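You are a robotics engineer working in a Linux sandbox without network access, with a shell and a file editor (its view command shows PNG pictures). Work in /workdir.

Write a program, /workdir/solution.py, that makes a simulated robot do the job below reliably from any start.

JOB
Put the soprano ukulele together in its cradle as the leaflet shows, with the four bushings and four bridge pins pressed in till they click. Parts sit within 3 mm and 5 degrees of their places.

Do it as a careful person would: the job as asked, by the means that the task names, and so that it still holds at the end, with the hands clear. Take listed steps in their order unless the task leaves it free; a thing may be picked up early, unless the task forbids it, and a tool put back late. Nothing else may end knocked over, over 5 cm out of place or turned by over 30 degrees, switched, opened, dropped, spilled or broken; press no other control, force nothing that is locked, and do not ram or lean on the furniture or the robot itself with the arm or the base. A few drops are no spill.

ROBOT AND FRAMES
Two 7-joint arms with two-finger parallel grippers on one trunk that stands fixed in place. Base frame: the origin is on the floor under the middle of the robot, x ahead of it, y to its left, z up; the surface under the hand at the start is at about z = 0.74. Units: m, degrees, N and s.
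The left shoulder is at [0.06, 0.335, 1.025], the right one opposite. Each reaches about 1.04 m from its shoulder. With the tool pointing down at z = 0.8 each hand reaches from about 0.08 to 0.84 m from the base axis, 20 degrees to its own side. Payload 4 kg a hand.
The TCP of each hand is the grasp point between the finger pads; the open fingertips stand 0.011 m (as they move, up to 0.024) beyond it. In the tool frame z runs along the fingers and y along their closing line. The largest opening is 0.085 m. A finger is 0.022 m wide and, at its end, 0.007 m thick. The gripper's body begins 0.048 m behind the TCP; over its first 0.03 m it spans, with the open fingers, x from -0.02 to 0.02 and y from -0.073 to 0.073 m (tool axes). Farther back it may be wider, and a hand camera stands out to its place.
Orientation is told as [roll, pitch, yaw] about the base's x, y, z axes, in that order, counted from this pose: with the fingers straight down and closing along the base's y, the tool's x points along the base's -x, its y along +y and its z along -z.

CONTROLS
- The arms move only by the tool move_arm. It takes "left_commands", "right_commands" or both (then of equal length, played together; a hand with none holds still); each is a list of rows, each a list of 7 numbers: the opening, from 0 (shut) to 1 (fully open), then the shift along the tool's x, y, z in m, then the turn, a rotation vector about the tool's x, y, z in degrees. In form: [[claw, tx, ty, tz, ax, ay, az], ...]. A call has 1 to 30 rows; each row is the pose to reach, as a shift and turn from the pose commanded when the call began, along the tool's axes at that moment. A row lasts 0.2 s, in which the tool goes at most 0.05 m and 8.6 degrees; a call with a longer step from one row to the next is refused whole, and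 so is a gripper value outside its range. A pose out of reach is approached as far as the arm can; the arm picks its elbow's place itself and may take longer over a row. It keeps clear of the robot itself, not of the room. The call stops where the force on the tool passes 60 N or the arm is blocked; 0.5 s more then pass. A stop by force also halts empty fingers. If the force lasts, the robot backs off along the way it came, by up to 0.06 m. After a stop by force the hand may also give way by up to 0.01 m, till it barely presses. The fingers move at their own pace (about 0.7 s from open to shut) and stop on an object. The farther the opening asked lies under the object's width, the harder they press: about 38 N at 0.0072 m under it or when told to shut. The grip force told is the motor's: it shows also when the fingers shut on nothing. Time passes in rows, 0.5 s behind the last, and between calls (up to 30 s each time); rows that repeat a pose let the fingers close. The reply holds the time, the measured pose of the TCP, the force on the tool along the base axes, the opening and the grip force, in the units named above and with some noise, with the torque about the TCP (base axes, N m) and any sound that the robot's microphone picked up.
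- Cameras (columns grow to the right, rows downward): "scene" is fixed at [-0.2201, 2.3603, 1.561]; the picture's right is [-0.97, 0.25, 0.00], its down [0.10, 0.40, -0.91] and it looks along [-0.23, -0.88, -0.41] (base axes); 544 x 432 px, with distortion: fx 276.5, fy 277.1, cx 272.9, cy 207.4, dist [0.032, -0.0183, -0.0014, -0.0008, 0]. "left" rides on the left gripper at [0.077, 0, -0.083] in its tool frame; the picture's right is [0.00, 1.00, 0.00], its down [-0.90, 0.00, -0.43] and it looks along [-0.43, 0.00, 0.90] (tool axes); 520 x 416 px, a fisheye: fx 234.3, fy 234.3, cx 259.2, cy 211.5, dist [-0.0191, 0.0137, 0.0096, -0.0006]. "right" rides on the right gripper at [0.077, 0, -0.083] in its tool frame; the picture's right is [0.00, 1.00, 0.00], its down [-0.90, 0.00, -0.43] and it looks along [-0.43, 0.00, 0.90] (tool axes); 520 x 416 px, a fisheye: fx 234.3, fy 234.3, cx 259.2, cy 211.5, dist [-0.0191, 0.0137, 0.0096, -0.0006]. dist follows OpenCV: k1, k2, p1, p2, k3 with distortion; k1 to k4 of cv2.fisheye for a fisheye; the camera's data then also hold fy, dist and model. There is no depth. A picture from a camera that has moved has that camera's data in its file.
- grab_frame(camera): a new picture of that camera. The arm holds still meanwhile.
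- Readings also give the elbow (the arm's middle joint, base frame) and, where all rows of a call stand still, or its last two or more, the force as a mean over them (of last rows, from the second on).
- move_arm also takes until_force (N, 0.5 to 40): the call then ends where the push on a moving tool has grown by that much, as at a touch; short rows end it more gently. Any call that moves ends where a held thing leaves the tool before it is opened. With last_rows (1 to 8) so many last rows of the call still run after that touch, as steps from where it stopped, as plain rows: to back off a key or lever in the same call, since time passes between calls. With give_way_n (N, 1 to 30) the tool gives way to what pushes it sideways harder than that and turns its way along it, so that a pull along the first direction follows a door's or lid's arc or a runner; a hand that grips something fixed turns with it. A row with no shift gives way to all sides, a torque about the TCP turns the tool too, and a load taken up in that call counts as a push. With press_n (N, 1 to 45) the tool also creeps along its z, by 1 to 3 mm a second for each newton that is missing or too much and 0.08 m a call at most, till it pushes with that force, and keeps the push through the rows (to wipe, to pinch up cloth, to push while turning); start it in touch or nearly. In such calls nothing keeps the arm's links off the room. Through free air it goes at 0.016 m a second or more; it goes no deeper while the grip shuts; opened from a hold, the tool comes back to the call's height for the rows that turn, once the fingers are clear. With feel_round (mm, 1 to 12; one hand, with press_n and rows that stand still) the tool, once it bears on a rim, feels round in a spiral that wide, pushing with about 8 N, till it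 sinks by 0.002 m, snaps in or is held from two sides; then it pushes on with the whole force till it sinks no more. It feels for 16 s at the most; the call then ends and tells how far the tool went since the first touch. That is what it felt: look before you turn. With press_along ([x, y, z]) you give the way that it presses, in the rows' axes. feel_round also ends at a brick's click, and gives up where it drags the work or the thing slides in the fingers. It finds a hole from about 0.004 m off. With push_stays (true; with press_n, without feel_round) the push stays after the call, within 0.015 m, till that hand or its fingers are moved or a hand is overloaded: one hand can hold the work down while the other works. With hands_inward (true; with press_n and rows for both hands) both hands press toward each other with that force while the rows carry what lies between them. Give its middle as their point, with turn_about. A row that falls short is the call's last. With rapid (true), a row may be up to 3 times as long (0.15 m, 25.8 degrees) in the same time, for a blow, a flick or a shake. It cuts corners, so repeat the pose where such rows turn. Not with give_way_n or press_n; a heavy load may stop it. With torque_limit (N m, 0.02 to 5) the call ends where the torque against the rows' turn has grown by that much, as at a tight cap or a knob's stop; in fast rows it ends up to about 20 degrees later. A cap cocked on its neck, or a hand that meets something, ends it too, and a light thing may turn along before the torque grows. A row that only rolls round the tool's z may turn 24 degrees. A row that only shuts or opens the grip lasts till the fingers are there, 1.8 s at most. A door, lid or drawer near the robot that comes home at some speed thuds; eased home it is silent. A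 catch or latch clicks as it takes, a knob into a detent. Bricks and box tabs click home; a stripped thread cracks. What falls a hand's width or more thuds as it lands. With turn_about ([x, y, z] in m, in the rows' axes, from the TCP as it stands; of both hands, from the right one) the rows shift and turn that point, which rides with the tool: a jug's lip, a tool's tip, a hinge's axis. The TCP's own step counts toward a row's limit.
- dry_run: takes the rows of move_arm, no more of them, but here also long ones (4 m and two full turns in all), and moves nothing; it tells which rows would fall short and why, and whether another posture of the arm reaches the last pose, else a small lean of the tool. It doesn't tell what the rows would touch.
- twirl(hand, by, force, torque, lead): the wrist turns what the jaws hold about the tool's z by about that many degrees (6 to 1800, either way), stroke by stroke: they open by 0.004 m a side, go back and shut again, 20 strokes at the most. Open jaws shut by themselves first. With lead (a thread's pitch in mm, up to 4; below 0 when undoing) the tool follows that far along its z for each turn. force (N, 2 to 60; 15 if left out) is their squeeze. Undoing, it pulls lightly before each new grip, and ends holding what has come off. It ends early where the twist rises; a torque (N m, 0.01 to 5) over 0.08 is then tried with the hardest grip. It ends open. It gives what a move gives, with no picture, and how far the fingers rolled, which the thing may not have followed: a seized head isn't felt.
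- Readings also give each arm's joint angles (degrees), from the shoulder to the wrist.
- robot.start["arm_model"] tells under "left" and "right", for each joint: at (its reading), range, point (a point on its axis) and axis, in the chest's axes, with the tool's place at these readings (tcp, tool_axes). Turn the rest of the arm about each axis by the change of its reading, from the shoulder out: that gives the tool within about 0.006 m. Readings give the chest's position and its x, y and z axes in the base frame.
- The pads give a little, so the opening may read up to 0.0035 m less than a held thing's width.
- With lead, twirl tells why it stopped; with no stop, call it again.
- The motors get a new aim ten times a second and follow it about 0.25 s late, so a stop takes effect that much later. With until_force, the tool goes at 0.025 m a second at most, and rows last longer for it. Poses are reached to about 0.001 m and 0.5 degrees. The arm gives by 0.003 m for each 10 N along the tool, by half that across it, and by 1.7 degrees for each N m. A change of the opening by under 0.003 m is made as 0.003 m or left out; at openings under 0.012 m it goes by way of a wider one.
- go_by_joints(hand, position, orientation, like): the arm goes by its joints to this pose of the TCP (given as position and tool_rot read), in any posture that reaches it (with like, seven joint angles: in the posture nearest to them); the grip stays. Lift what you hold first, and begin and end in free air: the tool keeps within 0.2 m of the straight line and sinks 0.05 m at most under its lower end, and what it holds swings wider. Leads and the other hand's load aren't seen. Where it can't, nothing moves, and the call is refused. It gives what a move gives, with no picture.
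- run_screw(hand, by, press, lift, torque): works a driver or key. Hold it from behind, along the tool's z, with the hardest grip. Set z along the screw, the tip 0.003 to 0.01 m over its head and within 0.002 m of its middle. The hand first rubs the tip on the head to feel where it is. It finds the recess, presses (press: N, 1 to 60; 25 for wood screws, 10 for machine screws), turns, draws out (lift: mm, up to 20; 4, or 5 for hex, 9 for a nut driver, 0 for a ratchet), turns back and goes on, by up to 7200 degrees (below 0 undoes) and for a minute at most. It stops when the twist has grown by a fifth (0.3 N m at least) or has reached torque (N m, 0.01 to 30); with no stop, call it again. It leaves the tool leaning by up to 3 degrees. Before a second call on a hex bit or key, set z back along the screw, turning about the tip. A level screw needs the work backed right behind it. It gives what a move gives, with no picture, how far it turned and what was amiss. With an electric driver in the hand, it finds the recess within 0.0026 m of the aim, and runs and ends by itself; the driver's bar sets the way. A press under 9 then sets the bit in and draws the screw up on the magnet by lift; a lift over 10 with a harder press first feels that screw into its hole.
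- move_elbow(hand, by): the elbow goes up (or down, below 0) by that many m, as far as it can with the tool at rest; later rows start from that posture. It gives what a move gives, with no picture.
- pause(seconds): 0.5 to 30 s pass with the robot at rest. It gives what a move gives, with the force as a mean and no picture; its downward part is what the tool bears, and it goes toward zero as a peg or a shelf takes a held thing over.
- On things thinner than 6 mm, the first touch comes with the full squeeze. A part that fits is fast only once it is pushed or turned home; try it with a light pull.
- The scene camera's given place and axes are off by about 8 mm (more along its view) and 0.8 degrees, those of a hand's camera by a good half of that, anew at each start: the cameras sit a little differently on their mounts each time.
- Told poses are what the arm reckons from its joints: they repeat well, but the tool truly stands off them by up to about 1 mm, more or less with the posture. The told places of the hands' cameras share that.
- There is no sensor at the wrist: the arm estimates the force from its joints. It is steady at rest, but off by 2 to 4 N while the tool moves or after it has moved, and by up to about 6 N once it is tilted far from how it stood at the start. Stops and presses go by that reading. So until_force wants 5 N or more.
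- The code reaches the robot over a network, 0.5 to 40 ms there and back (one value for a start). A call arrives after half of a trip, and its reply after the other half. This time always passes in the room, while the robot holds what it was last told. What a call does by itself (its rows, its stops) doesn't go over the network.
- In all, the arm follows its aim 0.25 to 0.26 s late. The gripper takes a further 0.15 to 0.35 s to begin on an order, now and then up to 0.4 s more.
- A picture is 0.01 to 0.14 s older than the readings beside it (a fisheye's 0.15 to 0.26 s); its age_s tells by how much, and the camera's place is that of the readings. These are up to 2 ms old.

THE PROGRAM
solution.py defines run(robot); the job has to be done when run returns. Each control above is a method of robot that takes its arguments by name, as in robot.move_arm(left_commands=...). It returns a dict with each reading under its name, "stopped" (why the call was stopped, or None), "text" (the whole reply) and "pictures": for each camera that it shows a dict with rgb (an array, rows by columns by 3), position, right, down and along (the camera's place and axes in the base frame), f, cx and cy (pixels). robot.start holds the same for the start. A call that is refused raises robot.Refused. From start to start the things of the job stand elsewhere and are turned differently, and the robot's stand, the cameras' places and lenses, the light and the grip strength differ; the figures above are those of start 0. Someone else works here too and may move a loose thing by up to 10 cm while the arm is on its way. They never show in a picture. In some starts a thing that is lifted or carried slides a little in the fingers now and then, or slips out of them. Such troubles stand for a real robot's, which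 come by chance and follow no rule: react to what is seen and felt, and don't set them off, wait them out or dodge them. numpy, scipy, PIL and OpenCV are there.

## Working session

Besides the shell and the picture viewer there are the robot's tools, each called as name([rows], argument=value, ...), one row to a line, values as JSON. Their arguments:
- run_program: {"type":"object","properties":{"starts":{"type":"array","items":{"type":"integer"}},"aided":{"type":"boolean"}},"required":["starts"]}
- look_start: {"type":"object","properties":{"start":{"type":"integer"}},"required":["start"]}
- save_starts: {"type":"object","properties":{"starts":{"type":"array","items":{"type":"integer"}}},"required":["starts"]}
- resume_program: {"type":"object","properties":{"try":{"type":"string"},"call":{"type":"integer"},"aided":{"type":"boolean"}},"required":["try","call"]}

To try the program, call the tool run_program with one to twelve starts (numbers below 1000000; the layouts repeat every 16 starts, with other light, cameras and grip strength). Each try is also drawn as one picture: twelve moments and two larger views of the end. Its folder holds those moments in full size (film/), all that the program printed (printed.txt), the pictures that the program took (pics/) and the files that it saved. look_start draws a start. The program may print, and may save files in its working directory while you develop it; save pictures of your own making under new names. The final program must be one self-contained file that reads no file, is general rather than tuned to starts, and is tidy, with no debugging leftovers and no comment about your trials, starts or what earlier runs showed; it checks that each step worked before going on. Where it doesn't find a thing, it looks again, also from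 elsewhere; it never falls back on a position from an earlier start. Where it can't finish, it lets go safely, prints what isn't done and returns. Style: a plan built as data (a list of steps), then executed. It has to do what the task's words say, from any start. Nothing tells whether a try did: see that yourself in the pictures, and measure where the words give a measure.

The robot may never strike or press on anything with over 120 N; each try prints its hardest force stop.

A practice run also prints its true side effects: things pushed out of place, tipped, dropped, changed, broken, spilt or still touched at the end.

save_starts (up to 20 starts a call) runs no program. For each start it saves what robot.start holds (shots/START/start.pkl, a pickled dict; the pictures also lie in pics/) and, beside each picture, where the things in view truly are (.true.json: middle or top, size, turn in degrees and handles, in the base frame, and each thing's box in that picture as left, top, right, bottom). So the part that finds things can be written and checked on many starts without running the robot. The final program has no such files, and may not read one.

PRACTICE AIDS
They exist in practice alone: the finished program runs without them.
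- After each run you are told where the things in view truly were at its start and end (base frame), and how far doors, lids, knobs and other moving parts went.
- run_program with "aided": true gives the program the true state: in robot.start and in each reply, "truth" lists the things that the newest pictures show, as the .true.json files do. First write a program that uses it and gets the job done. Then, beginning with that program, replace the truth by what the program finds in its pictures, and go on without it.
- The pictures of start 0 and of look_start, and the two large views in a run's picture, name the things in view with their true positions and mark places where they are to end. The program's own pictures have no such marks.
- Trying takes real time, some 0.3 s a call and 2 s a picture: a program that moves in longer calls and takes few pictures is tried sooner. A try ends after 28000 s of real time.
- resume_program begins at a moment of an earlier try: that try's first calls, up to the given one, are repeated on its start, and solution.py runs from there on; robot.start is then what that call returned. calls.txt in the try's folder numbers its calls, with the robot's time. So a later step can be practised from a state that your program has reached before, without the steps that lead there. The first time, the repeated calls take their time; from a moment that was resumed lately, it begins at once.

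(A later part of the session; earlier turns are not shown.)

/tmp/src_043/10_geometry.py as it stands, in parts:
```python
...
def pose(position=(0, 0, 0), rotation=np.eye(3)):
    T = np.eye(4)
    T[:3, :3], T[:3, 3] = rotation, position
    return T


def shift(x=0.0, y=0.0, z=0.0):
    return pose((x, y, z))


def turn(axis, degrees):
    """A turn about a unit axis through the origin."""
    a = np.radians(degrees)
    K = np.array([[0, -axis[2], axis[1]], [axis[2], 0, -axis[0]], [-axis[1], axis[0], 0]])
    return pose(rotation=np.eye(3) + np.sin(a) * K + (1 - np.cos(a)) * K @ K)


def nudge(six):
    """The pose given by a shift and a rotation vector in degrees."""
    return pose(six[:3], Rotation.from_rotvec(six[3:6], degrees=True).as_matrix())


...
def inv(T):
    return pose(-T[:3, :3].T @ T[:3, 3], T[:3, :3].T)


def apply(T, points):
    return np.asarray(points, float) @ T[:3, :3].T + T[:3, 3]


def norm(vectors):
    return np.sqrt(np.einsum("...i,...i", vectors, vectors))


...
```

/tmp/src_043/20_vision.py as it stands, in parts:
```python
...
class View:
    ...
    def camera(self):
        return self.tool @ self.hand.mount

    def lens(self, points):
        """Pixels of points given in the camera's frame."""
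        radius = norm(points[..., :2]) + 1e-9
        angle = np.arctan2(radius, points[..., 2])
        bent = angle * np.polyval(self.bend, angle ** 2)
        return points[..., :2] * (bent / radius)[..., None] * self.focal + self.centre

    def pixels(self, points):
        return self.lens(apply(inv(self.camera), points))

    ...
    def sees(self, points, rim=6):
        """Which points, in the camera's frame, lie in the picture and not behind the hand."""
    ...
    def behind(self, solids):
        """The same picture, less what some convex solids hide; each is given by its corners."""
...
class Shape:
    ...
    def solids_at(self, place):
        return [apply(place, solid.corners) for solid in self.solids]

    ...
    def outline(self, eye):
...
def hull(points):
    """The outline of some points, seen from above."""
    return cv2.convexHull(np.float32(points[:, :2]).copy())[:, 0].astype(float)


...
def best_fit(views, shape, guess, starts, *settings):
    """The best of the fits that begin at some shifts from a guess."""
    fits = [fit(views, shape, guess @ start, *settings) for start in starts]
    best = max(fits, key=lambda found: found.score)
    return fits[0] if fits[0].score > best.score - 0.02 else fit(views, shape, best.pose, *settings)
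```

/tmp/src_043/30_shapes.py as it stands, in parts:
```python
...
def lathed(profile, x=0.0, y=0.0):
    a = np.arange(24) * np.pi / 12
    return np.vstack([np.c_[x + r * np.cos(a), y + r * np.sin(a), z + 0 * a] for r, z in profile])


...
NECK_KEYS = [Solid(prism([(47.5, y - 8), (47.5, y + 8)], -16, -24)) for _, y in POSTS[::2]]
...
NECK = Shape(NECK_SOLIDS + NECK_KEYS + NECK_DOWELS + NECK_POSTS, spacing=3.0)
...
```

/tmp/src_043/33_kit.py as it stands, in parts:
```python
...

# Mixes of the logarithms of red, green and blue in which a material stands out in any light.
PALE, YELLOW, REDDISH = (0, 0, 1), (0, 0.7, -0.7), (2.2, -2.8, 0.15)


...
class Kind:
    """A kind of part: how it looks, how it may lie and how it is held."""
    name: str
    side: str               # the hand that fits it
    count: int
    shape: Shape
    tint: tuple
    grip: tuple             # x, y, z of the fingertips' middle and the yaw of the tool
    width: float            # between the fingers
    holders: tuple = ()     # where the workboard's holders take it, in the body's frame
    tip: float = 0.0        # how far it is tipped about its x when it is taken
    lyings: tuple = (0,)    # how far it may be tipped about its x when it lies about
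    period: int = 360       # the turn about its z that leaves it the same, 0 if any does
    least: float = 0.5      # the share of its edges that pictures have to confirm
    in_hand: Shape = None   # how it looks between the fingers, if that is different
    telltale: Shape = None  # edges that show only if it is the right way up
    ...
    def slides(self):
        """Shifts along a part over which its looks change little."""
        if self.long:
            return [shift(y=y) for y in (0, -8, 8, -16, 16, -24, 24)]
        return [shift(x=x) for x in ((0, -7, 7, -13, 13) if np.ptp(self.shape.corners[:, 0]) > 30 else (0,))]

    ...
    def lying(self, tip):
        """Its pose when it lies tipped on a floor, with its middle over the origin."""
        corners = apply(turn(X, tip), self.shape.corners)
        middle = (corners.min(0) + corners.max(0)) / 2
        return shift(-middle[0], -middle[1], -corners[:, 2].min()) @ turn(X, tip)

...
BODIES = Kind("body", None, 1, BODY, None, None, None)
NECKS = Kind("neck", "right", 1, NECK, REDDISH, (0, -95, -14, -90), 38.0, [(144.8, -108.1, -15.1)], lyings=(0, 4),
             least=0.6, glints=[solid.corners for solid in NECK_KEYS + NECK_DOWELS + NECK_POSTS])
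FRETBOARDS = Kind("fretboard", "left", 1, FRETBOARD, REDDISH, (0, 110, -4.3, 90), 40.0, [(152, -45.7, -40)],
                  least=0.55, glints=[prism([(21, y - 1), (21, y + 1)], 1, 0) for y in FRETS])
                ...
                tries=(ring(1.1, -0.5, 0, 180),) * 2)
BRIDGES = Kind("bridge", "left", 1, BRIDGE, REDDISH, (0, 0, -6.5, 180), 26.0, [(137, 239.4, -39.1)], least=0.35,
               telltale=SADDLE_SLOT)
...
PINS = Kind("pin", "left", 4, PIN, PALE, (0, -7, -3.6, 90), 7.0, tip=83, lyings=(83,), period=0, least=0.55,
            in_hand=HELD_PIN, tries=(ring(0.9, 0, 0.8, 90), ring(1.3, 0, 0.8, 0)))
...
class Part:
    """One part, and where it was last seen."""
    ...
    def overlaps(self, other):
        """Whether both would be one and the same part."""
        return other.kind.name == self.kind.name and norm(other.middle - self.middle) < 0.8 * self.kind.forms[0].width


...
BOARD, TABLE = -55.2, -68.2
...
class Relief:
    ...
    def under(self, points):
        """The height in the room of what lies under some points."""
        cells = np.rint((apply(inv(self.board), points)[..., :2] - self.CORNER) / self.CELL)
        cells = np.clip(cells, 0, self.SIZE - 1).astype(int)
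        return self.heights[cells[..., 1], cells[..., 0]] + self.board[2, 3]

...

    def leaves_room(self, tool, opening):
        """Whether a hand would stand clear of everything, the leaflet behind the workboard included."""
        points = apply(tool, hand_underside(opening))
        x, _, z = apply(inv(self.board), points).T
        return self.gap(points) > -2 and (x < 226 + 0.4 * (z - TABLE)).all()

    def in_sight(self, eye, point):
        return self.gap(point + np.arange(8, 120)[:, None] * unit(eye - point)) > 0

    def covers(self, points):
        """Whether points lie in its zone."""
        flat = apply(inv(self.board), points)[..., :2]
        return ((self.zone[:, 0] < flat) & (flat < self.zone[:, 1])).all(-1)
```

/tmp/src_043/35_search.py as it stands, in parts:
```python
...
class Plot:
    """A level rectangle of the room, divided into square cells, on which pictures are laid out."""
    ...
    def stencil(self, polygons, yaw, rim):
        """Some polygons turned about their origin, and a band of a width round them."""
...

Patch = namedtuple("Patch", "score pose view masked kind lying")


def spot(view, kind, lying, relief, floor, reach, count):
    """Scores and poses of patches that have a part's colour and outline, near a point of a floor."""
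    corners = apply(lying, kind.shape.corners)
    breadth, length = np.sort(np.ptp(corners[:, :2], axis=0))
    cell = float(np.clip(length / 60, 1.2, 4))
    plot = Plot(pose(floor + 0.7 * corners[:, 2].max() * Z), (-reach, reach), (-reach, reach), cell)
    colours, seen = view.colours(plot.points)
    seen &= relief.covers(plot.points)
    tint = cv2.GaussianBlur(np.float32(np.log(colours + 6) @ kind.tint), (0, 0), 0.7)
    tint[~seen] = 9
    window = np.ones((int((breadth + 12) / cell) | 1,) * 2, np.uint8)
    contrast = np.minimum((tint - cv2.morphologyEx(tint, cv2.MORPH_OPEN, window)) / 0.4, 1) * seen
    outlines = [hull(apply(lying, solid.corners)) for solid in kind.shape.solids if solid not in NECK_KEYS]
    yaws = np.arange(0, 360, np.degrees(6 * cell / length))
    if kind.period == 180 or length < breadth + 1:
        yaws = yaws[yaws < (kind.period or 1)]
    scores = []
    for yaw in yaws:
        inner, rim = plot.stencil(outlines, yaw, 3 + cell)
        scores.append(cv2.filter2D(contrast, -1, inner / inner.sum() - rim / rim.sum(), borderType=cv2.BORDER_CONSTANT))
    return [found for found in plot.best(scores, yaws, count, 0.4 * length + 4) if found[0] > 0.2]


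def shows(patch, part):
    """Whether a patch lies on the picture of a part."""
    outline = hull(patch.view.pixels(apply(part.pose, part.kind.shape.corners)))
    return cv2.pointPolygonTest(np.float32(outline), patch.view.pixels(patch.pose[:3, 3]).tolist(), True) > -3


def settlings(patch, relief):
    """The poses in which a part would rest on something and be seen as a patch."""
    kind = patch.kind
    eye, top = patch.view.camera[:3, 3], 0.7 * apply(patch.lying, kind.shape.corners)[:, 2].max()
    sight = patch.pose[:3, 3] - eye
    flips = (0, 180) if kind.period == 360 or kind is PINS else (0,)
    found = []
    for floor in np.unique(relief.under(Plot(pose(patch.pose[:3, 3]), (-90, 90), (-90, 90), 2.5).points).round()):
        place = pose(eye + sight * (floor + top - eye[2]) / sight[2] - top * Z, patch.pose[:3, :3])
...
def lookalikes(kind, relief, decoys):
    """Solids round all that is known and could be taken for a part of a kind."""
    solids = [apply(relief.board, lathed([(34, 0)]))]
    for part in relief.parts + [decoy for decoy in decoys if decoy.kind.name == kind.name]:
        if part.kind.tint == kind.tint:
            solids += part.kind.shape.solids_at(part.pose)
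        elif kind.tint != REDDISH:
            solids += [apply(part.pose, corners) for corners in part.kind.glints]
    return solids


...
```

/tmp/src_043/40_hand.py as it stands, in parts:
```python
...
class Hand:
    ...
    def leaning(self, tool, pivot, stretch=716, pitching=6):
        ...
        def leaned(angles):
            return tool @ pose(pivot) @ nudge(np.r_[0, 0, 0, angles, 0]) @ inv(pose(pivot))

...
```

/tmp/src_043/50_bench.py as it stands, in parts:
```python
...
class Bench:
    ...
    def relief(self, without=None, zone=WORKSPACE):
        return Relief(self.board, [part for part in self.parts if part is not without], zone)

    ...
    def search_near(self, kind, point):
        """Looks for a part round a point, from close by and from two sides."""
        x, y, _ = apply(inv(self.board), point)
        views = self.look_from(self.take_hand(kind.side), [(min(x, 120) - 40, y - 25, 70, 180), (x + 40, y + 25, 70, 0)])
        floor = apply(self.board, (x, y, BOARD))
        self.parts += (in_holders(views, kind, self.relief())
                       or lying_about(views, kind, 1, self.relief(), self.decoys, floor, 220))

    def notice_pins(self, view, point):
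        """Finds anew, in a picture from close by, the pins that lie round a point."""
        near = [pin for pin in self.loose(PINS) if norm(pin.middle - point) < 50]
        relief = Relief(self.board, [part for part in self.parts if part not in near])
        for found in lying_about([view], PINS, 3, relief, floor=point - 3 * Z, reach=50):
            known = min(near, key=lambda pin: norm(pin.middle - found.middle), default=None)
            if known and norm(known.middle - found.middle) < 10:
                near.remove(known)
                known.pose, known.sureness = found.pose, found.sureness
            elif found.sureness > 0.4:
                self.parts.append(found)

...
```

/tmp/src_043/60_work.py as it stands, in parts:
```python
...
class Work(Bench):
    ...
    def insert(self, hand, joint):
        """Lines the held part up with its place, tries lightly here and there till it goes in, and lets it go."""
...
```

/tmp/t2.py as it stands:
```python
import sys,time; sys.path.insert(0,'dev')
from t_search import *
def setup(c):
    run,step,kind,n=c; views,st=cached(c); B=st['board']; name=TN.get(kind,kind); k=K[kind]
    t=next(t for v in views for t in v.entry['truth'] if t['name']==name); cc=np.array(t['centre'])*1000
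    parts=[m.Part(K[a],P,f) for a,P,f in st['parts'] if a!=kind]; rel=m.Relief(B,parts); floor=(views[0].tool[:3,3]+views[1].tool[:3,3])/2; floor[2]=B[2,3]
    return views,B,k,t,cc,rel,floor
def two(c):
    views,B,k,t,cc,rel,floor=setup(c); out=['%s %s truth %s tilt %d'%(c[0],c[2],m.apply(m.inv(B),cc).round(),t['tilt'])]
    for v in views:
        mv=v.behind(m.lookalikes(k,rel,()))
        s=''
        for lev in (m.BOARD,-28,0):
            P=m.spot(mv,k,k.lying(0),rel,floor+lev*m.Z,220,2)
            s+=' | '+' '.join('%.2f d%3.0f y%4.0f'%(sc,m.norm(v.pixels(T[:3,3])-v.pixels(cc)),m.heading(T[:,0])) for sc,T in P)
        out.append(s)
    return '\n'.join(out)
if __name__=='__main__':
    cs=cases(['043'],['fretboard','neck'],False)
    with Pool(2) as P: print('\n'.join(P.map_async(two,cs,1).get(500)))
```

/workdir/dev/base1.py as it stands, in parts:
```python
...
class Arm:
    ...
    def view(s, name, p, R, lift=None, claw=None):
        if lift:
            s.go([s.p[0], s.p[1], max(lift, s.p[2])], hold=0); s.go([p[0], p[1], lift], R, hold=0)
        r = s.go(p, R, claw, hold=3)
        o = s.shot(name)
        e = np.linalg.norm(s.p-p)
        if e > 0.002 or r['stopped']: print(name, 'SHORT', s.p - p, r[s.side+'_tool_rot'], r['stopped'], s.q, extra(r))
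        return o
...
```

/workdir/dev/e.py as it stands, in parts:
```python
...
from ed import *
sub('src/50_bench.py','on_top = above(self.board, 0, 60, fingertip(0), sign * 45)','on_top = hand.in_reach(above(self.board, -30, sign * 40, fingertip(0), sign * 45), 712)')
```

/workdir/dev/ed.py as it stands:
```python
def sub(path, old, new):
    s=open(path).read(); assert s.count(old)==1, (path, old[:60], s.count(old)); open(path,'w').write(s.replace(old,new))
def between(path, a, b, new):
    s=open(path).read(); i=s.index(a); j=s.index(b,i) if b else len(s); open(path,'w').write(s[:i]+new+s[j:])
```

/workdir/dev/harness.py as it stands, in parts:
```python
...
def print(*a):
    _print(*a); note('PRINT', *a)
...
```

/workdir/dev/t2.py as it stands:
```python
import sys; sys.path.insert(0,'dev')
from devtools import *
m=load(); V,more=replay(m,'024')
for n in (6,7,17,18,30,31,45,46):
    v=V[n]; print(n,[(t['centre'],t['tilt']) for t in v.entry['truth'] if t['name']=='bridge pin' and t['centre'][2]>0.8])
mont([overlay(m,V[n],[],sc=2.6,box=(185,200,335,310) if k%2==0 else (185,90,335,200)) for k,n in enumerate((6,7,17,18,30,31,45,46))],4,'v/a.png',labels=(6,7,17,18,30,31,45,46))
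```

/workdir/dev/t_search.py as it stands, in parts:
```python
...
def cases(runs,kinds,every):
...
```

```bash
cd /workdir; python3 - <<'E'
import sys; sys.path.insert(0,'dev')
from ed import *
sub('src/33_kit.py',"""# Mixes of the logarithms of red, green and blue in which a material stands out in any light.
PALE, YELLOW, REDDISH = (0, 0, 1), (0, 0.7, -0.7), (2.2, -2.8, 0.15)
""","""# Mixes of the logarithms of red, green and blue in which a material stands out in any light. A wood is told by
# a band of values, given with its soft ends; the others by being above their surroundings.
Tint = namedtuple("Tint", "mix band")
PALE, YELLOW = Tint((0, 0, 1), None), Tint((0, 0.7, -0.7), None)
DARK_BROWN, RED_BROWN = Tint((2.2, -2.8, 0.15), (-1.75, -1.45, -0.9, -0.6)), Tint((2.2, -2.8, 0.15), (-1.3, -0.9, 3, 4))
""")
sub('src/33_kit.py','"right", 1, NECK, REDDISH','"right", 1, NECK, RED_BROWN')
sub('src/33_kit.py','FRETBOARD, REDDISH','FRETBOARD, DARK_BROWN')
sub('src/33_kit.py','BRIDGE, REDDISH','BRIDGE, DARK_BROWN')
sub('src/33_kit.py','    tint: tuple\n','    tint: Tint\n')
sub('src/35_search.py',"""    tint = cv2.GaussianBlur(np.float32(np.log(colours + 6) @ kind.tint), (0, 0), 0.7)
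    tint[~seen] = 9
    window = np.ones((int((breadth + 12) / cell) | 1,) * 2, np.uint8)
    contrast = np.minimum((tint - cv2.morphologyEx(tint, cv2.MORPH_OPEN, window)) / 0.4, 1) * seen
""","""    tint = cv2.GaussianBlur(np.float32(np.log(colours + 6) @ kind.tint.mix), (0, 0), 0.7)
    tint[~seen] = 9
    if kind.tint.band:
        contrast = np.float32(np.interp(tint, kind.tint.band, (0, 1, 1, 0)))
    else:
        window = np.ones((int((breadth + 12) / cell) | 1,) * 2, np.uint8)
        contrast = np.minimum((tint - cv2.morphologyEx(tint, cv2.MORPH_OPEN, window)) / 0.4, 1) * seen
""")
sub('src/35_search.py',"elif kind.tint != REDDISH:","elif not kind.tint.band:")
E
time OMP_NUM_THREADS=1 python3 /tmp/t2.py
```

```text
043_start0 fretboard truth [110.  19. -39.] tilt 8
 | 0.41 d 11 y 178 0.28 d224 y   6 | 0.47 d  6 y   0 0.29 d114 y   0 | 0.49 d 21 y   0 0.31 d 89 y-177
 | 0.50 d 21 y 178 0.38 d 83 y  -5 | 0.66 d 17 y 178 0.37 d 85 y   0 | 0.55 d 22 y   0 0.32 d 94 y 178
043_start1 neck truth [ 145. -236.  -28.] tilt 0
 | 0.84 d  3 y   0 0.37 d147 y  -7 | 0.67 d 21 y   0 0.31 d135 y  -2 | 0.46 d 26 y   0 0.28 d156 y 179
 | 0.58 d  3 y  -2 0.39 d120 y   5 | 0.58 d 13 y  -2 0.32 d145 y  -2 | 0.46 d 49 y   0 0.27 d 96 y-176
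043_start1 fretboard truth [ 99.   0. -52.] tilt 0
 | 0.66 d  2 y -10 0.39 d214 y   0 | 0.54 d  4 y -10 0.37 d224 y  17 | 0.46 d 26 y -10 0.34 d238 y  17
 | 0.58 d 11 y -10 0.34 d 67 y 166 | 0.50 d 22 y -10 0.32 d 70 y 166 | 0.39 d 12 y  -5 0.25 d 95 y 166
043_start12 neck truth [  58. -205.  -28.] tilt 9
 | 0.70 d 23 y   0 0.40 d156 y 179 | 0.63 d 19 y   0 0.40 d176 y  -7 | 0.47 d108 y   0 0.33 d115 y-176
 | 0.76 d 24 y  -2 0.32 d156 y  -7 | 0.62 d 23 y  -2 0.29 d175 y  -7 | 0.45 d 49 y   0 0.27 d119 y 169
043_start12 fretboard truth [ 94.  -6. -52.] tilt 0
 | 0.55 d  2 y 172 0.31 d103 y  -5 | 0.53 d 14 y  -5 0.32 d107 y  -5 | 0.49 d 12 y  -5 0.26 d136 y  -5
 | 0.62 d  2 y 172 0.35 d 92 y  -5 | 0.61 d  3 y  -5 0.32 d 93 y 172 | 0.55 d 25 y  -5 0.32 d 97 y 166
043_start13 neck truth [ 139. -233.  -23.] tilt 28
 | 0.79 d 11 y   0 0.41 d164 y  -2 | 0.67 d 22 y   0 0.33 d141 y-176 | 0.43 d 34 y   0 0.27 d156 y-176
 | 0.51 d  4 y 174 0.35 d137 y   5 | 0.63 d 17 y  -2 0.33 d155 y  -7 | 0.49 d 45 y  -2 0.26 d112 y-176
043_start2 neck truth [  70. -189.  -37.] tilt 4
 | 0.64 d 33 y  87 0.32 d157 y  82 | 0.45 d100 y  92 0.34 d 81 y -89 | 0.30 d 25 y -85
 | 0.70 d 14 y  87 0.33 d165 y  87 | 0.55 d 55 y  92 0.33 d 85 y  87 | 0.35 d 53 y -85 0.25 d154 y  97
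043_start2 fretboard truth [ 20. -74.   6.] tilt 8
 | 0.40 d 45 y   0 0.33 d151 y   0 | 0.43 d 34 y 178 0.34 d171 y   0 | 0.41 d 19 y 172 0.33 d196 y   0
 | 0.46 d 42 y 178 0.41 d122 y   0 | 0.56 d 52 y   0 0.38 d 46 y 178 | 0.55 d 59 y   0 0.37 d 56 y 178
043_start3 neck truth [ 145. -236.  -28.] tilt 0
 | 0.87 d  5 y   0 0.39 d150 y  -2 | 0.66 d 14 y   0 0.32 d285 y -17 | 0.44 d 31 y   0 0.28 d153 y-176
 | 0.74 d  6 y  -2 0.34 d127 y-176 | 0.68 d 17 y  -2 0.31 d163 y  -7 | 0.51 d 49 y   0 0.32 d101 y 179
043_start3 fretboard truth [ 44. -48.   3.] tilt 0
 | 0.50 d 44 y   0 0.43 d143 y-177 | 0.50 d 31 y 178 0.37 d 63 y 178 | 0.62 d  1 y   0 0.33 d138 y -16
 | 0.50 d 41 y   0 0.41 d 43 y  11 | 0.57 d 26 y 178 0.38 d 67 y 178 | 0.66 d  1 y   0 0.37 d117 y   0
043_start4 neck truth [  97. -220.  -31.] tilt 17
 | 0.70 d  6 y   0 0.31 d133 y 179 | 0.56 d 11 y   0 0.30 d183 y   5 | 0.34 d 15 y-176 0.23 d173 y   0
 | 0.70 d  9 y  -2 0.34 d143 y  -7 | 0.67 d 24 y   0 0.31 d 93 y-176 | 0.43 d 44 y   0 0.28 d107 y-176
043_start4 neck truth [-102. -193.  -40.] tilt 14
 | 0.79 d 20 y  -2 0.36 d141 y  -7 | 0.60 d 23 y   0 0.45 d153 y   0 | 0.41 d 15 y   0 0.36 d158 y   0
 | 0.72 d 18 y   0 0.30 d110 y-176 | 0.52 d 35 y   0 0.34 d117 y-176 | 0.39 d110 y  -7 0.30 d 99 y   0
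043_start4 neck truth [-122. -195.  -48.] tilt 10
 | 0.63 d  6 y 179 0.35 d130 y  -2 | 0.59 d 39 y 179 0.41 d141 y   0 | 0.41 d100 y  -7 0.37 d100 y-176
 | 0.68 d 12 y   0 0.31 d115 y-176 | 0.52 d 21 y   0 0.32 d126 y 179 | 0.32 d 85 y   0 0.26 d134 y   0
043_start4 fretboard truth [ 50. -41.   2.] tilt 0
 | 0.42 d 50 y 178 0.35 d 44 y  -5 | 0.45 d 49 y   0 0.31 d 69 y-177 | 0.55 d  3 y   0 0.34 d136 y -10
 | 0.46 d 42 y   0 0.42 d 48 y   0 | 0.52 d 20 y-177 0.37 d 76 y 178 | 0.86 d  2 y   0 0.44 d121 y   0
043_start6 neck truth [  84. -213.  -38.] tilt 4
 | 0.83 d 11 y   0 0.38 d153 y-176 | 0.57 d 17 y   0 0.39 d176 y   5 | 0.43 d109 y   0 0.32 d108 y 179
 | 0.79 d 12 y  -2 0.33 d149 y  -7 | 0.59 d 48 y   0 0.34 d 85 y 179 | 0.39 d 89 y   0 0.32 d 84 y 169
043_start6 fretboard truth [ -44. -132.  -19.] tilt 20
 | 0.54 d  2 y   6 0.40 d100 y   6 | 0.63 d 13 y   6 0.41 d105 y   6 | 0.53 d 32 y   6 0.33 d102 y-177
 | 0.46 d  5 y   0 0.37 d 98 y  -5 | 0.52 d 24 y   0 0.37 d 88 y  -5 | 0.55 d  7 y  -5 0.31 d149 y-171
043_start8 neck truth [ 143. -237.  -28.] tilt 0
 | 0.84 d  3 y   0 0.39 d152 y  -2 | 0.68 d 24 y   0 0.29 d136 y-176 | 0.44 d 23 y   0 0.26 d216 y  19
 | 0.48 d 11 y 179 0.36 d103 y  -2 | 0.47 d  5 y  -2 0.29 d130 y  -2 | 0.39 d 32 y   0 0.21 d113 y-176
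043_start8 fretboard truth [ -43. -137.  -18.] tilt 19
 | 0.47 d  7 y-177 0.31 d114 y-177 | 0.57 d 14 y   6 0.38 d107 y   6 | 0.51 d 17 y   6 0.38 d116 y-177
 | 0.45 d 26 y  -5 0.33 d 71 y 166 | 0.48 d 27 y -10 0.32 d 81 y  -5 | 0.46 d 13 y  -5 0.29 d150 y-165
043_start9 neck truth [ 145. -235.  -28.] tilt 0
 | 0.86 d  5 y   0 0.38 d149 y  -7 | 0.67 d 14 y   0 0.31 d282 y -17 | 0.44 d  1 y   0 0.28 d208 y  19
 | 0.74 d  7 y  -2 0.36 d136 y 179 | 0.67 d 16 y   0 0.30 d164 y  -7 | 0.48 d 60 y   0 0.33 d 95 y 179
043_start9 fretboard truth [ 27. -65.   3.] tilt 0
 | 0.34 d 91 y 172 0.31 d 69 y 149 | 0.41 d 39 y 172 0.33 d198 y   0 | 0.39 d 23 y 172 0.27 d219 y   0
 | 0.43 d 48 y 178 0.43 d 57 y 178 | 0.53 d116 y   0 0.47 d 26 y 178 | 0.63 d  4 y 178 0.48 d117 y   0
real	0m11.066s
user	0m20.159s
sys	0m0.327s
```

```bash
cd /workdir; cat > /tmp/t5.py <<'E'
import sys,time; sys.path.insert(0,'dev'); sys.path.insert(0,'/tmp')
from t2 import *
from scipy.spatial.transform import Rotation
def likeness(view,kind):
    tint=cv2.GaussianBlur(np.float32(np.log(view.rgb*view.hand.balance+6)@kind.tint.mix),(0,0),1.5)
    rays=view.rays(np.dstack(np.meshgrid(*map(np.arange,tint.shape[::-1]))))
    seen=view.sees(400*rays@view.camera[:3,:3])
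    return np.float32(np.where(seen,np.interp(tint,kind.tint.band,(0,1,1,0)),0.5))
def sift(views,kind,seeds,N=1200,rounds=(1,1,0.6,0.4,0.25,0.15)):
    e=kind.shape.outline(kind.shape.middle+1e3*m.Z)[0]; k=max(len(e.points)//60,1)
    probes=np.array([e.points[::k]+d*e.outward[::k] for d in (-4,4)])-kind.shape.middle
    maps=[likeness(v,kind) for v in views]; rng=np.random.default_rng(0)
    poses=np.array(seeds)@m.pose(kind.shape.middle)
    for scale in rounds:
        st=np.tile(np.eye(4),(N,1,1)); st[:,:3,3]=rng.normal(0,scale*np.array([5,15,8]),(N,3)); st[:,:3,:3]=Rotation.from_rotvec(rng.normal(0,scale*np.array([10,10,3]),(N,3)),degrees=True).as_matrix()
        poses=np.vstack([poses,poses[np.arange(N)%len(poses)]@st]); score=0
        for v,L in zip(views,maps):
            P=m.inv(v.camera)@poses; pts=probes.reshape(-1,3)@P[:,:3,:3].transpose(0,2,1)+P[:,None,:3,3]
            px=np.float32(v.lens(pts)); val=cv2.remap(L,px[...,0],px[...,1],cv2.INTER_LINEAR,borderValue=0.5).reshape(len(poses),2,-1)
            score=score+(val[:,0]-val[:,1]).mean(1)
        o=np.argsort(-score)[:30]; poses=poses[o]
    return score[o[0]]/len(views),poses[0]@m.pose(-kind.shape.middle)
def five(c):
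    views,B,k,t,cc,rel,floor=setup(c); out='%s %-9s truth %s tilt %2d'%(c[0][4:].ljust(8),c[2],m.apply(m.inv(B),cc).round(),t['tilt'])
    t0=time.time(); mvs=[v.behind(m.lookalikes(k,rel,())) for v in views]
    seeds=[T@m.shift(z=-0.7*m.apply(k.lying(0),k.shape.corners)[:,2].max())@m.turn(m.Z,f)@k.lying(0) for mv in mvs for lev in (m.BOARD,-28,0) for sc,T in m.spot(mv,k,k.lying(0),rel,floor+lev*m.Z,220,1) for f in (0,180)]
    sc,T=sift(mvs,k,seeds)
    d=lambda T:'%s ang %s'%((m.apply(T,k.shape.middle)-cc).round(),Rotation.from_matrix(T[:3,:3]).as_euler('yxz',degrees=True).round())
    out+=' | %.2f %s %.0fs'%(sc,d(T),time.time()-t0)
    mid=m.pose(k.shape.middle)
    F=m.best_fit(views,k.shape,T,[mid@m.turn(m.Z,f)@m.turn(m.Y,r)@m.inv(mid)@s for f in (0,180) for s in k.slides[:3] for r in (0,)],[3,3,3,3,8,2],(7,5,3,2,2))
    out+=' | %.2f %s %.0fs'%(F.score,d(F.pose),time.time()-t0)
    return out
if __name__=='__main__':
    cs=cases(['043'],['fretboard','neck'],False)
    with Pool(2) as P: print('\n'.join(P.map_async(five,cs,1).get(500)))
E
time OMP_NUM_THREADS=1 python3 /tmp/t5.py
```

```text
start0   fretboard truth [110.  19. -39.] tilt  8 | 0.65 [ 2. -4. -2.] ang [   3.  -11. -179.] 1s | 0.77 [ 0.  1. -0.] ang [-4.  7.  2.] 2s
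start1   neck      truth [ 145. -236.  -28.] tilt  0 | 0.85 [ 1.  0. -4.] ang [-3. -0. -1.] 2s | 0.91 [ 0. -0. -0.] ang [ 0.  0. -1.] 2s
start1   fretboard truth [ 99.   0. -52.] tilt  0 | 0.66 [ 1.  0. -1.] ang [ -5.  -0. -12.] 1s | 0.72 [ 1. -0.  0.] ang [ -1.  -0. -12.] 1s
start12  neck      truth [  58. -205.  -28.] tilt  9 | 0.87 [-1.  0. -2.] ang [-1.  9.  0.] 2s | 0.85 [-1.  1. -0.] ang [0. 9. 0.] 2s
start12  fretboard truth [ 94.  -6. -52.] tilt  0 | 0.64 [ 2. -4. -0.] ang [ -0.  -4. 173.] 1s | 0.75 [ 1.  0. -0.] ang [ 0.  0. -7.] 2s
start13  neck      truth [ 139. -233.  -23.] tilt 28 | 0.89 [-2.  1. -1.] ang [-25.   0.  -1.] 2s | 0.82 [-1. -0. -0.] ang [-29.   1.  -1.] 2s
start2   neck      truth [  70. -189.  -37.] tilt  4 | 0.88 [-4. -0. -4.] ang [ 1.  3. 88.] 2s | 0.94 [-1.  0. -1.] ang [-0.  5. 88.] 2s
start2   fretboard truth [ 20. -74.   6.] tilt  8 | 0.62 [-1.  2.  0.] ang [ 4. -1.  1.] 1s | 0.73 [-1.  1. -0.] ang [8. 0. 1.] 2s
start3   neck      truth [ 145. -236.  -28.] tilt  0 | 0.89 [ 1. -2. -4.] ang [-8. -0. -1.] 2s | 0.96 [ 0. -1. -0.] ang [ 1. -0. -0.] 2s
start3   fretboard truth [ 44. -48.   3.] tilt  0 | 0.68 [-1. -1. -1.] ang [-1.  0. -0.] 1s | 0.82 [-1. -1.  1.] ang [ 1.  0. -0.] 2s
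start4   neck      truth [  97. -220.  -31.] tilt 17 | 0.90 [ 1.  2. -2.] ang [-17.  -1.  -0.] 2s | 0.99 [-1.  0.  0.] ang [-17.   1.   1.] 2s
start4   neck      truth [-102. -193.  -40.] tilt 14 | 0.86 [-0.  1. -1.] ang [-6.  4. -3.] 1s | 0.85 [-1. -0.  1.] ang [-12.   5.  -3.] 2s
start4   neck      truth [-122. -195.  -48.] tilt 10 | 0.77 [-1.  1. -0.] ang [ 9.  2. -0.] 2s | 0.89 [-1.  1.  1.] ang [-10.   3.  -1.] 2s
start4   fretboard truth [ 50. -41.   2.] tilt  0 | 0.77 [ 1.  1. -2.] ang [-4.  1. -0.] 1s | 0.81 [-0.  0.  0.] ang [ 1.  0. -0.] 1s
start6   neck      truth [  84. -213.  -38.] tilt  4 | 0.92 [ 1. -1. -3.] ang [-1.  4. -0.] 1s | 0.96 [ 0. -0. -0.] ang [ 0.  5. -0.] 2s
start6   fretboard truth [ -44. -132.  -19.] tilt 20 | 0.76 [-0. -1.  0.] ang [-10.  16.   0.] 1s | 0.79 [ 1. -1. -0.] ang [-11.  17.   1.] 2s
start8   neck      truth [ 143. -237.  -28.] tilt  0 | 0.84 [ 1. -1. -4.] ang [-11.   0.  -0.] 2s | 0.91 [-0. -0. -0.] ang [0. 1. 0.] 2s
start8   fretboard truth [ -43. -137.  -18.] tilt 19 | 0.70 [ 2. -1. -3.] ang [ 3. 18. -1.] 1s | 0.81 [ 0.  1. -1.] ang [-9. 17. -1.] 2s
start9   neck      truth [ 145. -235.  -28.] tilt  0 | 0.89 [ 1. -2. -4.] ang [-4. -0. -0.] 2s | 0.94 [-0. -1. -1.] ang [ 0.  0. -0.] 2s
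start9   fretboard truth [ 27. -65.   3.] tilt  0 | 0.64 [ 1. -1. -1.] ang [-4.  1.  0.] 1s | 0.70 [ 0. -2.  0.] ang [ 0. -0. -0.] 2s
real	0m18.459s
user	0m34.398s
sys	0m0.788s
```

```bash
cd /workdir; python3 - <<'E'
import sys; sys.path.insert(0,'dev')
from ed import *
between('src/35_search.py','Patch = namedtuple(',None,'''Patch = namedtuple("Patch", "score pose view masked kind lying")


def likeness(colours, seen, tint, breadth):
    """How much each cell of a picture looks like a material, from 0 to 1; a part is so many cells broad at most."""
    values = cv2.GaussianBlur(np.float32(np.log(colours + 6) @ tint.mix), (0, 0), 0.7)
    values[~seen] = 9
    if tint.band:
        return np.float32(np.interp(values, tint.band, (0, 1, 1, 0)))
    window = np.ones((int(breadth) | 1,) * 2, np.uint8)
    return np.minimum((values - cv2.morphologyEx(values, cv2.MORPH_OPEN, window)) / 0.4, 1) * seen


def spot(view, kind, lying, relief, floor, reach, count):
    """Scores and poses of patches that have a part's colour and outline, near a point of a floor."""
    corners = apply(lying, kind.shape.corners)
    breadth, length = np.sort(np.ptp(corners[:, :2], axis=0))
    cell = float(np.clip(length / 60, 1.2, 4))
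    plot = Plot(pose(floor + 0.7 * corners[:, 2].max() * Z), (-reach, reach), (-reach, reach), cell)
    colours, seen = view.colours(plot.points)
    like = likeness(colours, seen & relief.covers(plot.points), kind.tint, (breadth + 12) / cell)
    outlines = [hull(apply(lying, solid.corners)) for solid in kind.shape.solids if solid not in NECK_KEYS]
    yaws = np.arange(0, 360, np.degrees(6 * cell / length))
    if kind.period == 180 or length < breadth + 1:
        yaws = yaws[yaws < (kind.period or 1)]
    scores = []
    for yaw in yaws:
        inner, rim = plot.stencil(outlines, yaw, 3 + cell)
        scores.append(cv2.filter2D(like, -1, inner / inner.sum() - rim / rim.sum(), borderType=cv2.BORDER_CONSTANT))
    return [found for found in plot.best(scores, yaws, count, 0.4 * length + 4) if found[0] > 0.2]


def lookalikes(kind, relief, decoys):
    """Solids round all that is known and could be taken for a part of a kind."""
    solids = [apply(relief.board, lathed([(34, 0)]))]
    for part in relief.parts + [decoy for decoy in decoys if decoy.kind.name == kind.name]:
        if part.kind.tint == kind.tint:
            solids += part.kind.shape.solids_at(part.pose)
        elif not kind.tint.band:
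            solids += [apply(part.pose, corners) for corners in part.kind.glints]
    return solids


def patches_of(views, kind, count, relief, decoys, centre, reach):
    """What looks like a part of a kind, on the workboard or on top of the instrument; the best first."""
    patches = []
    for view in views:
        masked = view.behind(lookalikes(kind, relief, decoys))
        for form, tip, level in product(kind.forms, kind.lyings, (BOARD, 0)):
            floor = np.r_[view.camera[:2, 3] if centre is None else centre[:2], relief.board[2, 3] + level]
            patches += [Patch(score, place, view, masked, form, form.lying(tip))
                        for score, place in spot(masked, form, form.lying(tip), relief, floor, reach, count)
                        if kind.long or relief.under(place[:3, 3]) > floor[2] - 20]
    return sorted(patches, key=lambda patch: -patch.score)


def shows(patch, part):
    """Whether a patch lies on the picture of a part."""
    outline = hull(patch.view.pixels(apply(part.pose, part.kind.shape.corners)))
    return cv2.pointPolygonTest(np.float32(outline), patch.view.pixels(patch.pose[:3, 3]).tolist(), True) > -3


def on_floor(patch, floor=None):
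    """The poses, either way round, in which a part would lie on a floor and be seen as a patch."""
    eye, top = patch.view.camera[:3, 3], 0.7 * apply(patch.lying, patch.kind.shape.corners)[:, 2].max()
    sight = patch.pose[:3, 3] - eye
    middle = patch.pose[:3, 3] if floor is None else eye + sight * (floor + top - eye[2]) / sight[2]
    flips = (0, 180) if patch.kind.period == 360 or patch.kind is PINS else (0,)
    return [pose(middle - top * Z, patch.pose[:3, :3]) @ turn(Z, flip) @ patch.lying for flip in flips]


def settlings(patch, relief):
    """The poses in which a part would rest on something and be seen as a patch."""
    floors = np.unique(relief.under(Plot(pose(patch.pose[:3, 3]), (-90, 90), (-90, 90), 2.5).points).round())
    return [place for floor in floors for place in on_floor(patch, floor)
            if (abs(relief.under(apply(place, patch.kind.shape.bulk)) - floor) < 1.5).mean() > 0.15
            and not relief.buries(Part(patch.kind, place), 0.4)]


def witnesses(views, point, relief):
    """The pictures that have a point in sight, the nearest first."""
    able = [v for v in views if v.sees(apply(inv(v.camera), point)) and relief.in_sight(v.camera[:3, 3], point)]
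    return sorted(able, key=lambda view: norm(view.camera[:3, 3] - point))


def confirm(views, kind, guess):
    return best_fit(views, kind.shape, guess, kind.slides, [3, 3, kind.height_doubt, 0.3, 0.3, 5], (7, 5, 3, 2, 2))


def in_holders(views, kind, relief):
    """The parts of a kind, not known yet, that some pictures show in the workboard's holders."""
    found = []
    for holder in kind.holders:
        guess = relief.board @ shift(*holder)
        able = witnesses(views, apply(guess, kind.shape.middle * (1, 1, 0)), relief)
        if able and all(norm(part.pose[:3, 3] - guess[:3, 3]) > 8 for part in relief.parts):
            seen, lying = confirm(able[:2], kind, guess), kind.lying(0)
            foot, reach = (seen.pose @ inv(lying))[:3, 3], 0.6 * np.ptp(kind.shape.corners, axis=0).max() + 10
            if seen.score > kind.least and spot(able[0], kind, lying, relief, foot, reach, 1):
                found.append(Part(kind, seen.pose))
    return found


def sift(views, kind, seeds):
    """The pose, level or not, in which a long part best covers its colour in some pictures.

    Poses are scattered round some seeds, and then ever more closely round the best of them.
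    """
    edges = kind.shape.outline(kind.shape.middle + 1000 * Z)[0]
    probes = np.vstack([(edges.points + side * edges.outward)[::2] for side in (-4, 4)]) - kind.shape.middle
    maps = []
    for view in views:
        rays = view.rays(np.dstack(np.meshgrid(*map(np.arange, view.hidden.shape[::-1]))))
        seen = view.sees(400 * rays @ view.camera[:3, :3])
        like = likeness(view.rgb * view.hand.balance, seen, kind.tint, 0)
        maps.append(cv2.GaussianBlur(np.float32(np.where(seen, like, 0.5)), (0, 0), 1.3))
    poses, chance = np.array(seeds) @ pose(kind.shape.middle), np.random.default_rng(0)
    for scale in (1, 1, 0.6, 0.4, 0.25, 0.15):
        steps = chance.normal(0, scale, (1200, 6)) * (5, 15, 10, 10, 10, 3)
        poses = np.vstack([poses, [poses[k % len(poses)] @ nudge(step) for k, step in enumerate(steps)]])
        scores = 0
        for view, like in zip(views, maps):
            local = inv(view.camera) @ poses
            px = np.float32(view.lens(probes @ local[:, :3, :3].transpose(0, 2, 1) + local[:, None, :3, 3]))
            inside, outside = np.hsplit(cv2.remap(like, px[..., 0], px[..., 1], cv2.INTER_LINEAR, borderValue=0.5), 2)
            scores = scores + (inside - outside).mean(1)
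        poses = poses[np.argsort(-scores)[:30]]
    return poses[0] @ pose(-kind.shape.middle)


def long_part(patches, relief):
    """The long part that some patches show, if any; it may lean on something."""
    kind, views = patches[0].kind, list(dict.fromkeys(patch.view for patch in patches))
    guess = sift(list(dict.fromkeys(patch.masked for patch in patches)), kind,
                 [place for patch in patches for place in on_floor(patch)])
    starts = [about(kind.shape.middle, turn(Z, flip)) @ slide for flip in (0, 180) for slide in kind.slides[:3]]
    seen = best_fit(witnesses(views, apply(guess, kind.shape.middle), relief)[:2] or views, kind.shape, guess, starts,
                    [3, 3, 3, 3, 8, 2], (7, 5, 3, 2, 2), guess @ pose(kind.shape.middle))
    return [Part(kind, seen.pose, sureness=patches[0].score * seen.score)] * bool(seen.score > kind.least)


def lying_about(views, kind, wanted, relief, decoys=(), centre=None, reach=260):
    """Up to so many parts of a kind that some pictures show and that are not known yet, the surest first."""
    patches = patches_of(views, kind, 1 if kind.long else wanted + 5, relief, decoys, centre, reach)
    if patches and kind.long:
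        return long_part(patches[:6], relief)
    found = []
    while patches and (len(found) < wanted or patches[0].score > found[wanted - 1].sureness):
        first = patches[0]
        alike = [p for p in patches if p.view is first.view
                 and norm(p.view.pixels(p.pose[:3, 3]) - p.view.pixels(first.pose[:3, 3])) < 10]
        patches = [p for p in patches if not any(p is q for q in alike)]
        others = [view for view in views if view is not first.view]
        fits = [(confirm([first.view] + witnesses(others, apply(guess, patch.kind.shape.middle), relief)[:1],
                         patch.kind, guess), patch.kind) for patch in alike for guess in settlings(patch, relief)]
        fits = [(seen, form) for seen, form in fits if not relief.buries(Part(form, seen.pose), 0.2)]
        if not fits:
            continue
        best, form = max(fits, key=lambda item: item[0].score + item[1].odds)
        part = Part(form, best.pose, sureness=first.score * best.score)
        if (best.score > kind.least and relief.covers(part.middle + 22 * X)
                and first.masked.sees(apply(inv(first.view.camera), part.middle))
                and not any(part.overlaps(other) for other in relief.parts)):
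            patches = [p for p in patches if not shows(p, part)]
            found = sorted(found + [part], key=lambda item: -item.sureness)
    return found[:wanted]
''')
sub('src/33_kit.py','''    def leaves_room(self''','''    def buries(self, part, share):
        """Whether more than a share of a part would be inside of something else."""
        points = apply(part.pose, part.kind.shape.bulk)
        return (points[:, 2] < self.under(points) - 4).mean() > share

    def leaves_room(self''')
sub('src/10_geometry.py','''def apply(T, points):''','''def about(point, T):
    """A turn, made about a point instead of the origin."""
    return pose(point) @ T @ pose(-point)


def apply(T, points):''')
sub('src/40_hand.py','tool @ pose(pivot) @ nudge(np.r_[0, 0, 0, angles, 0]) @ inv(pose(pivot))','tool @ about(pivot, nudge(np.r_[0, 0, 0, angles, 0]))')
sub('src/50_bench.py','floor=point - 3 * Z, reach=50','centre=point, reach=50')
sub('src/50_bench.py','''        floor = apply(self.board, (x, y, BOARD))
''','')
sub('src/50_bench.py','self.decoys, floor, 220','self.decoys, point, 220')
E
export OMP_NUM_THREADS=1; time python3 dev/t_search.py 043 fretboard,neck;  time python3 dev/t_search.py 041,043 bridge,saddle,nut,pin,bushing; cat dev/t_pins.py | head -40
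```

```text
20 cases
043_start0    fretboard # 25 truth [110.  19. -39.] yaw    2 tilt   8 | 0 off [ 0.  1. -0.] yaw    1 tilt   8 sure 0.42  2s
043_start1    neck      # 19 truth [ 145. -236.  -28.] yaw   -1 tilt   0 | 0 off [ 0. -0. -0.] yaw   -1 tilt   0 sure 1.00  1s
043_start1    fretboard # 30 truth [ 99.   0. -52.] yaw  -11 tilt   0 | 0 off [ 1. -0.  0.] yaw  -12 tilt   1 sure 0.48  2s
043_start12   neck      # 19 truth [  58. -205.  -28.] yaw    0 tilt   9 | 0 off [-1.  1. -0.] yaw    0 tilt   9 sure 0.65  2s
043_start12   fretboard # 29 truth [ 94.  -6. -52.] yaw   -7 tilt   0 | 0 off [ 1.  0. -0.] yaw   -7 tilt   0 sure 0.47  2s
043_start13   neck      # 19 truth [ 139. -233.  -23.] yaw   -1 tilt  28 | 0 off [-1. -0. -0.] yaw   -1 tilt  29 sure 0.65  2s
043_start2    neck      # 19 truth [  70. -189.  -37.] yaw   88 tilt   4 | 0 off [-1.  0. -1.] yaw   88 tilt   5 sure 0.69  2s
043_start2    fretboard # 29 truth [ 20. -74.   6.] yaw    1 tilt   8 | 0 off [-1.  1. -0.] yaw    1 tilt   8 sure 0.41  1s
043_start3    neck      # 19 truth [ 145. -236.  -28.] yaw    0 tilt   0 | 0 off [ 0. -1. -0.] yaw   -0 tilt   0 sure 1.00  0s
043_start3    fretboard # 31 truth [ 44. -48.   3.] yaw    0 tilt   0 | 0 off [-1. -1.  1.] yaw   -0 tilt   1 sure 0.54  1s
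043_start4    neck      # 19 truth [  97. -220.  -31.] yaw    0 tilt  17 | 0 off [-1.  0.  0.] yaw    0 tilt  17 sure 0.69  2s
043_start4    neck      # 53 truth [-102. -193.  -40.] yaw   -3 tilt  14 | 0 off [-1. -0.  1.] yaw   -4 tilt  14 sure 0.67  2s
043_start4    neck      # 71 truth [-122. -195.  -48.] yaw   -1 tilt  10 | 0 off [-1.  1.  1.] yaw   -1 tilt  10 sure 0.63  2s
043_start4    fretboard # 97 truth [ 50. -41.   2.] yaw    0 tilt   0 | 0 off [-0.  0.  0.] yaw   -0 tilt   1 sure 0.69  1s
043_start6    neck      # 19 truth [  84. -213.  -38.] yaw    0 tilt   4 | 0 off [ 0. -0. -0.] yaw   -0 tilt   5 sure 0.81  2s
043_start6    fretboard # 29 truth [ -44. -132.  -19.] yaw    1 tilt  20 | 0 off [ 1. -1. -0.] yaw   -2 tilt  20 sure 0.44  1s
043_start8    neck      # 20 truth [ 143. -237.  -28.] yaw    0 tilt   0 | 0 off [-0. -0. -1.] yaw    0 tilt   0 sure 1.00  1s
043_start8    fretboard # 30 truth [ -43. -137.  -18.] yaw   -1 tilt  19 | 0 off [ 0.  1. -1.] yaw   -4 tilt  19 sure 0.41  1s
043_start9    neck      # 19 truth [ 145. -235.  -28.] yaw    0 tilt   0 | 0 off [-0. -1. -1.] yaw   -0 tilt   0 sure 1.00  1s
043_start9    fretboard # 29 truth [ 27. -65.   3.] yaw    0 tilt   0 | 0 off [ 0. -2.  0.] yaw   -0 tilt   0 sure 0.44  1s
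0 bad of 20
18 cases
041_start0    pin       # 74 truth [ 60. 249. -47.] yaw  147 tilt 120 | 0 off [-1.  1. -5.] yaw   77 tilt  83 sure 0.42 BAD 2s
041_start11   bushing   # 56 truth [  -8. -387.  -51.] yaw   52 tilt   0 | 2 off [-1.  1. -1.] yaw   -1 tilt   0 sure 0.65  2s
041_start11   pin       # 91 truth [144. 306. -64.] yaw  168 tilt  90 | 0 off [-1.  2. -1.] yaw   77 tilt  83 sure 0.37  2s
041_start5    bridge    # 70 truth [139. 239. -43.] yaw    0 tilt   0 | 0 off [-0.  2. -0.] yaw    0 tilt   0 sure 1.00  0s
041_start5    pin       # 88 truth [ 33. 183. -52.] yaw  -66 tilt  90 | 0 off [-1.  2. -1.] yaw -154 tilt  83 sure 0.56  1s
041_start7    bridge    # 66 truth [  1. 108.   5.] yaw    0 tilt   0 | 0 off [ 1. -1. -1.] yaw    0 tilt   0 sure 0.51  12s
041_start9    nut       # 31 truth [  71. -364.  -50.] yaw    1 tilt   0 | 0 off [ 0. -0.  1.] yaw    0 tilt   0 sure 0.85  2s
043_start3    nut       # 73 truth [  71. -364.  -49.] yaw   -1 tilt   0 | 0 off [ 0. -0. -1.] yaw   -1 tilt   0 sure 0.87  2s
043_start3    bridge    # 84 truth [ 50. 205. -50.] yaw  179 tilt 180 | 2 off [-1. -1. -0.] yaw   -1 tilt   0 sure 0.78  14s
043_start3    saddle    #112 truth [-36. 175. -53.] yaw  168 tilt  90 | 1 off [-2. -1. -1.] yaw  162 tilt   0 sure 0.51  3s
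043_start4    nut       #147 truth [  75. -372.  -52.] yaw  -71 tilt  90 | 0 off [ 72. -56.  11.] yaw   -0 tilt   0 sure 1.00 BAD 0s
043_start4    bridge    #162 truth [139. 239. -43.] yaw    0 tilt   0 | 0 off [-1.  0.  1.] yaw    0 tilt   0 sure 1.00  0s
043_start4    bridge    #166 truth [122. 228. -43.] yaw    0 tilt   0 | 1 off [-7. -8.  1.] yaw   -1 tilt   1 sure 0.33 BAD 15s
043_start4    bridge    #173 truth [  0. 108.   4.] yaw    0 tilt   0 | 0 off [-1.  1.  0.] yaw    0 tilt   0 sure 0.58  15s
043_start4    saddle    #183 truth [-18. 167. -38.] yaw   19 tilt  27 | 0 off [ 12. -71.  52.] yaw    0 tilt   0 sure 0.39 BAD 2s
043_start9    nut       # 79 truth [ 102. -392.  -49.] yaw   -1 tilt   0 | 0 off [-0. -1. -1.] yaw   -1 tilt   0 sure 0.87  2s
043_start9    bridge    # 93 truth [-42. 123.   5.] yaw    0 tilt   0 | 0 off [ 1. -1. -0.] yaw   -1 tilt   0 sure 0.51  13s
043_start9    saddle    #131 truth [-43. 147.   6.] yaw   -1 tilt   0 | 0 off [ 1. -1. -0.] yaw   -1 tilt   0 sure 0.69  3s
4 bad of 18
import sys,glob,re; sys.path.insert(0,'dev')
from devtools import *
m=load(); rows=[]; ims=[]; labs=[]
for f in sorted(glob.glob('runs/039*/log.pkl')+glob.glob('runs/04*/log.pkl')):
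    run=f.split('/')[1]; V,more=replay(m,'/workdir/'+f)
    for n,v in enumerate(V):
        for tag,name,T,G in v.entry.get('fits',[]):
            if tag=='examine' and name=='pin':
                c=m.apply(T,m.PIN.middle); d=min([np.linalg.norm(np.array(t['centre'])*1000-c) for t in v.entry['truth'] if t['name']=='bridge pin'] or [99])
                s=m.fit([v],m.PIN,T,[0]*6,(2,)).score
                ball=m.fit([v],m.Shape(m.PIN.solids[:1],spacing=0.8),T,[0]*6,(2,)).score
                line=m.apply(T,[(0,0,z) for z in np.arange(-19,2,1.)])
                side=np.cross(T[:3,2],m.Z); col=lambda P:v.colours(P[None])[0][0]
                b=np.log(col(line)[:,2]+6); l=np.log(col(line+7*side)[:,2]+6); r=np.log(col(line-7*side)[:,2]+6)
                con=b-np.maximum(l,r); ends=np.log(col(m.apply(T,[(0,0,7),(0,0,-25)]))[:,2]+6)
                rows.append((run,n,d<5,s,ball,np.median(con),np.percentile(con,20),np.median(b)-ends.max(),*np.median(col(line),0)))
pickle.dump(rows,open('/tmp/pinrows.pkl','wb'))
R=np.array([r[3:] for r in rows if r[2]]); print('real',len(R)); print(np.percentile(R,[0,3,10,50,100],axis=0))
for r in rows:
    if not r[2]: print(r[0],r[1],np.array(r[3:]))
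real	0m16.096s
user	0m29.155s
sys	0m0.377s

real	0m51.402s
user	1m30.444s
sys	0m2.474s
```

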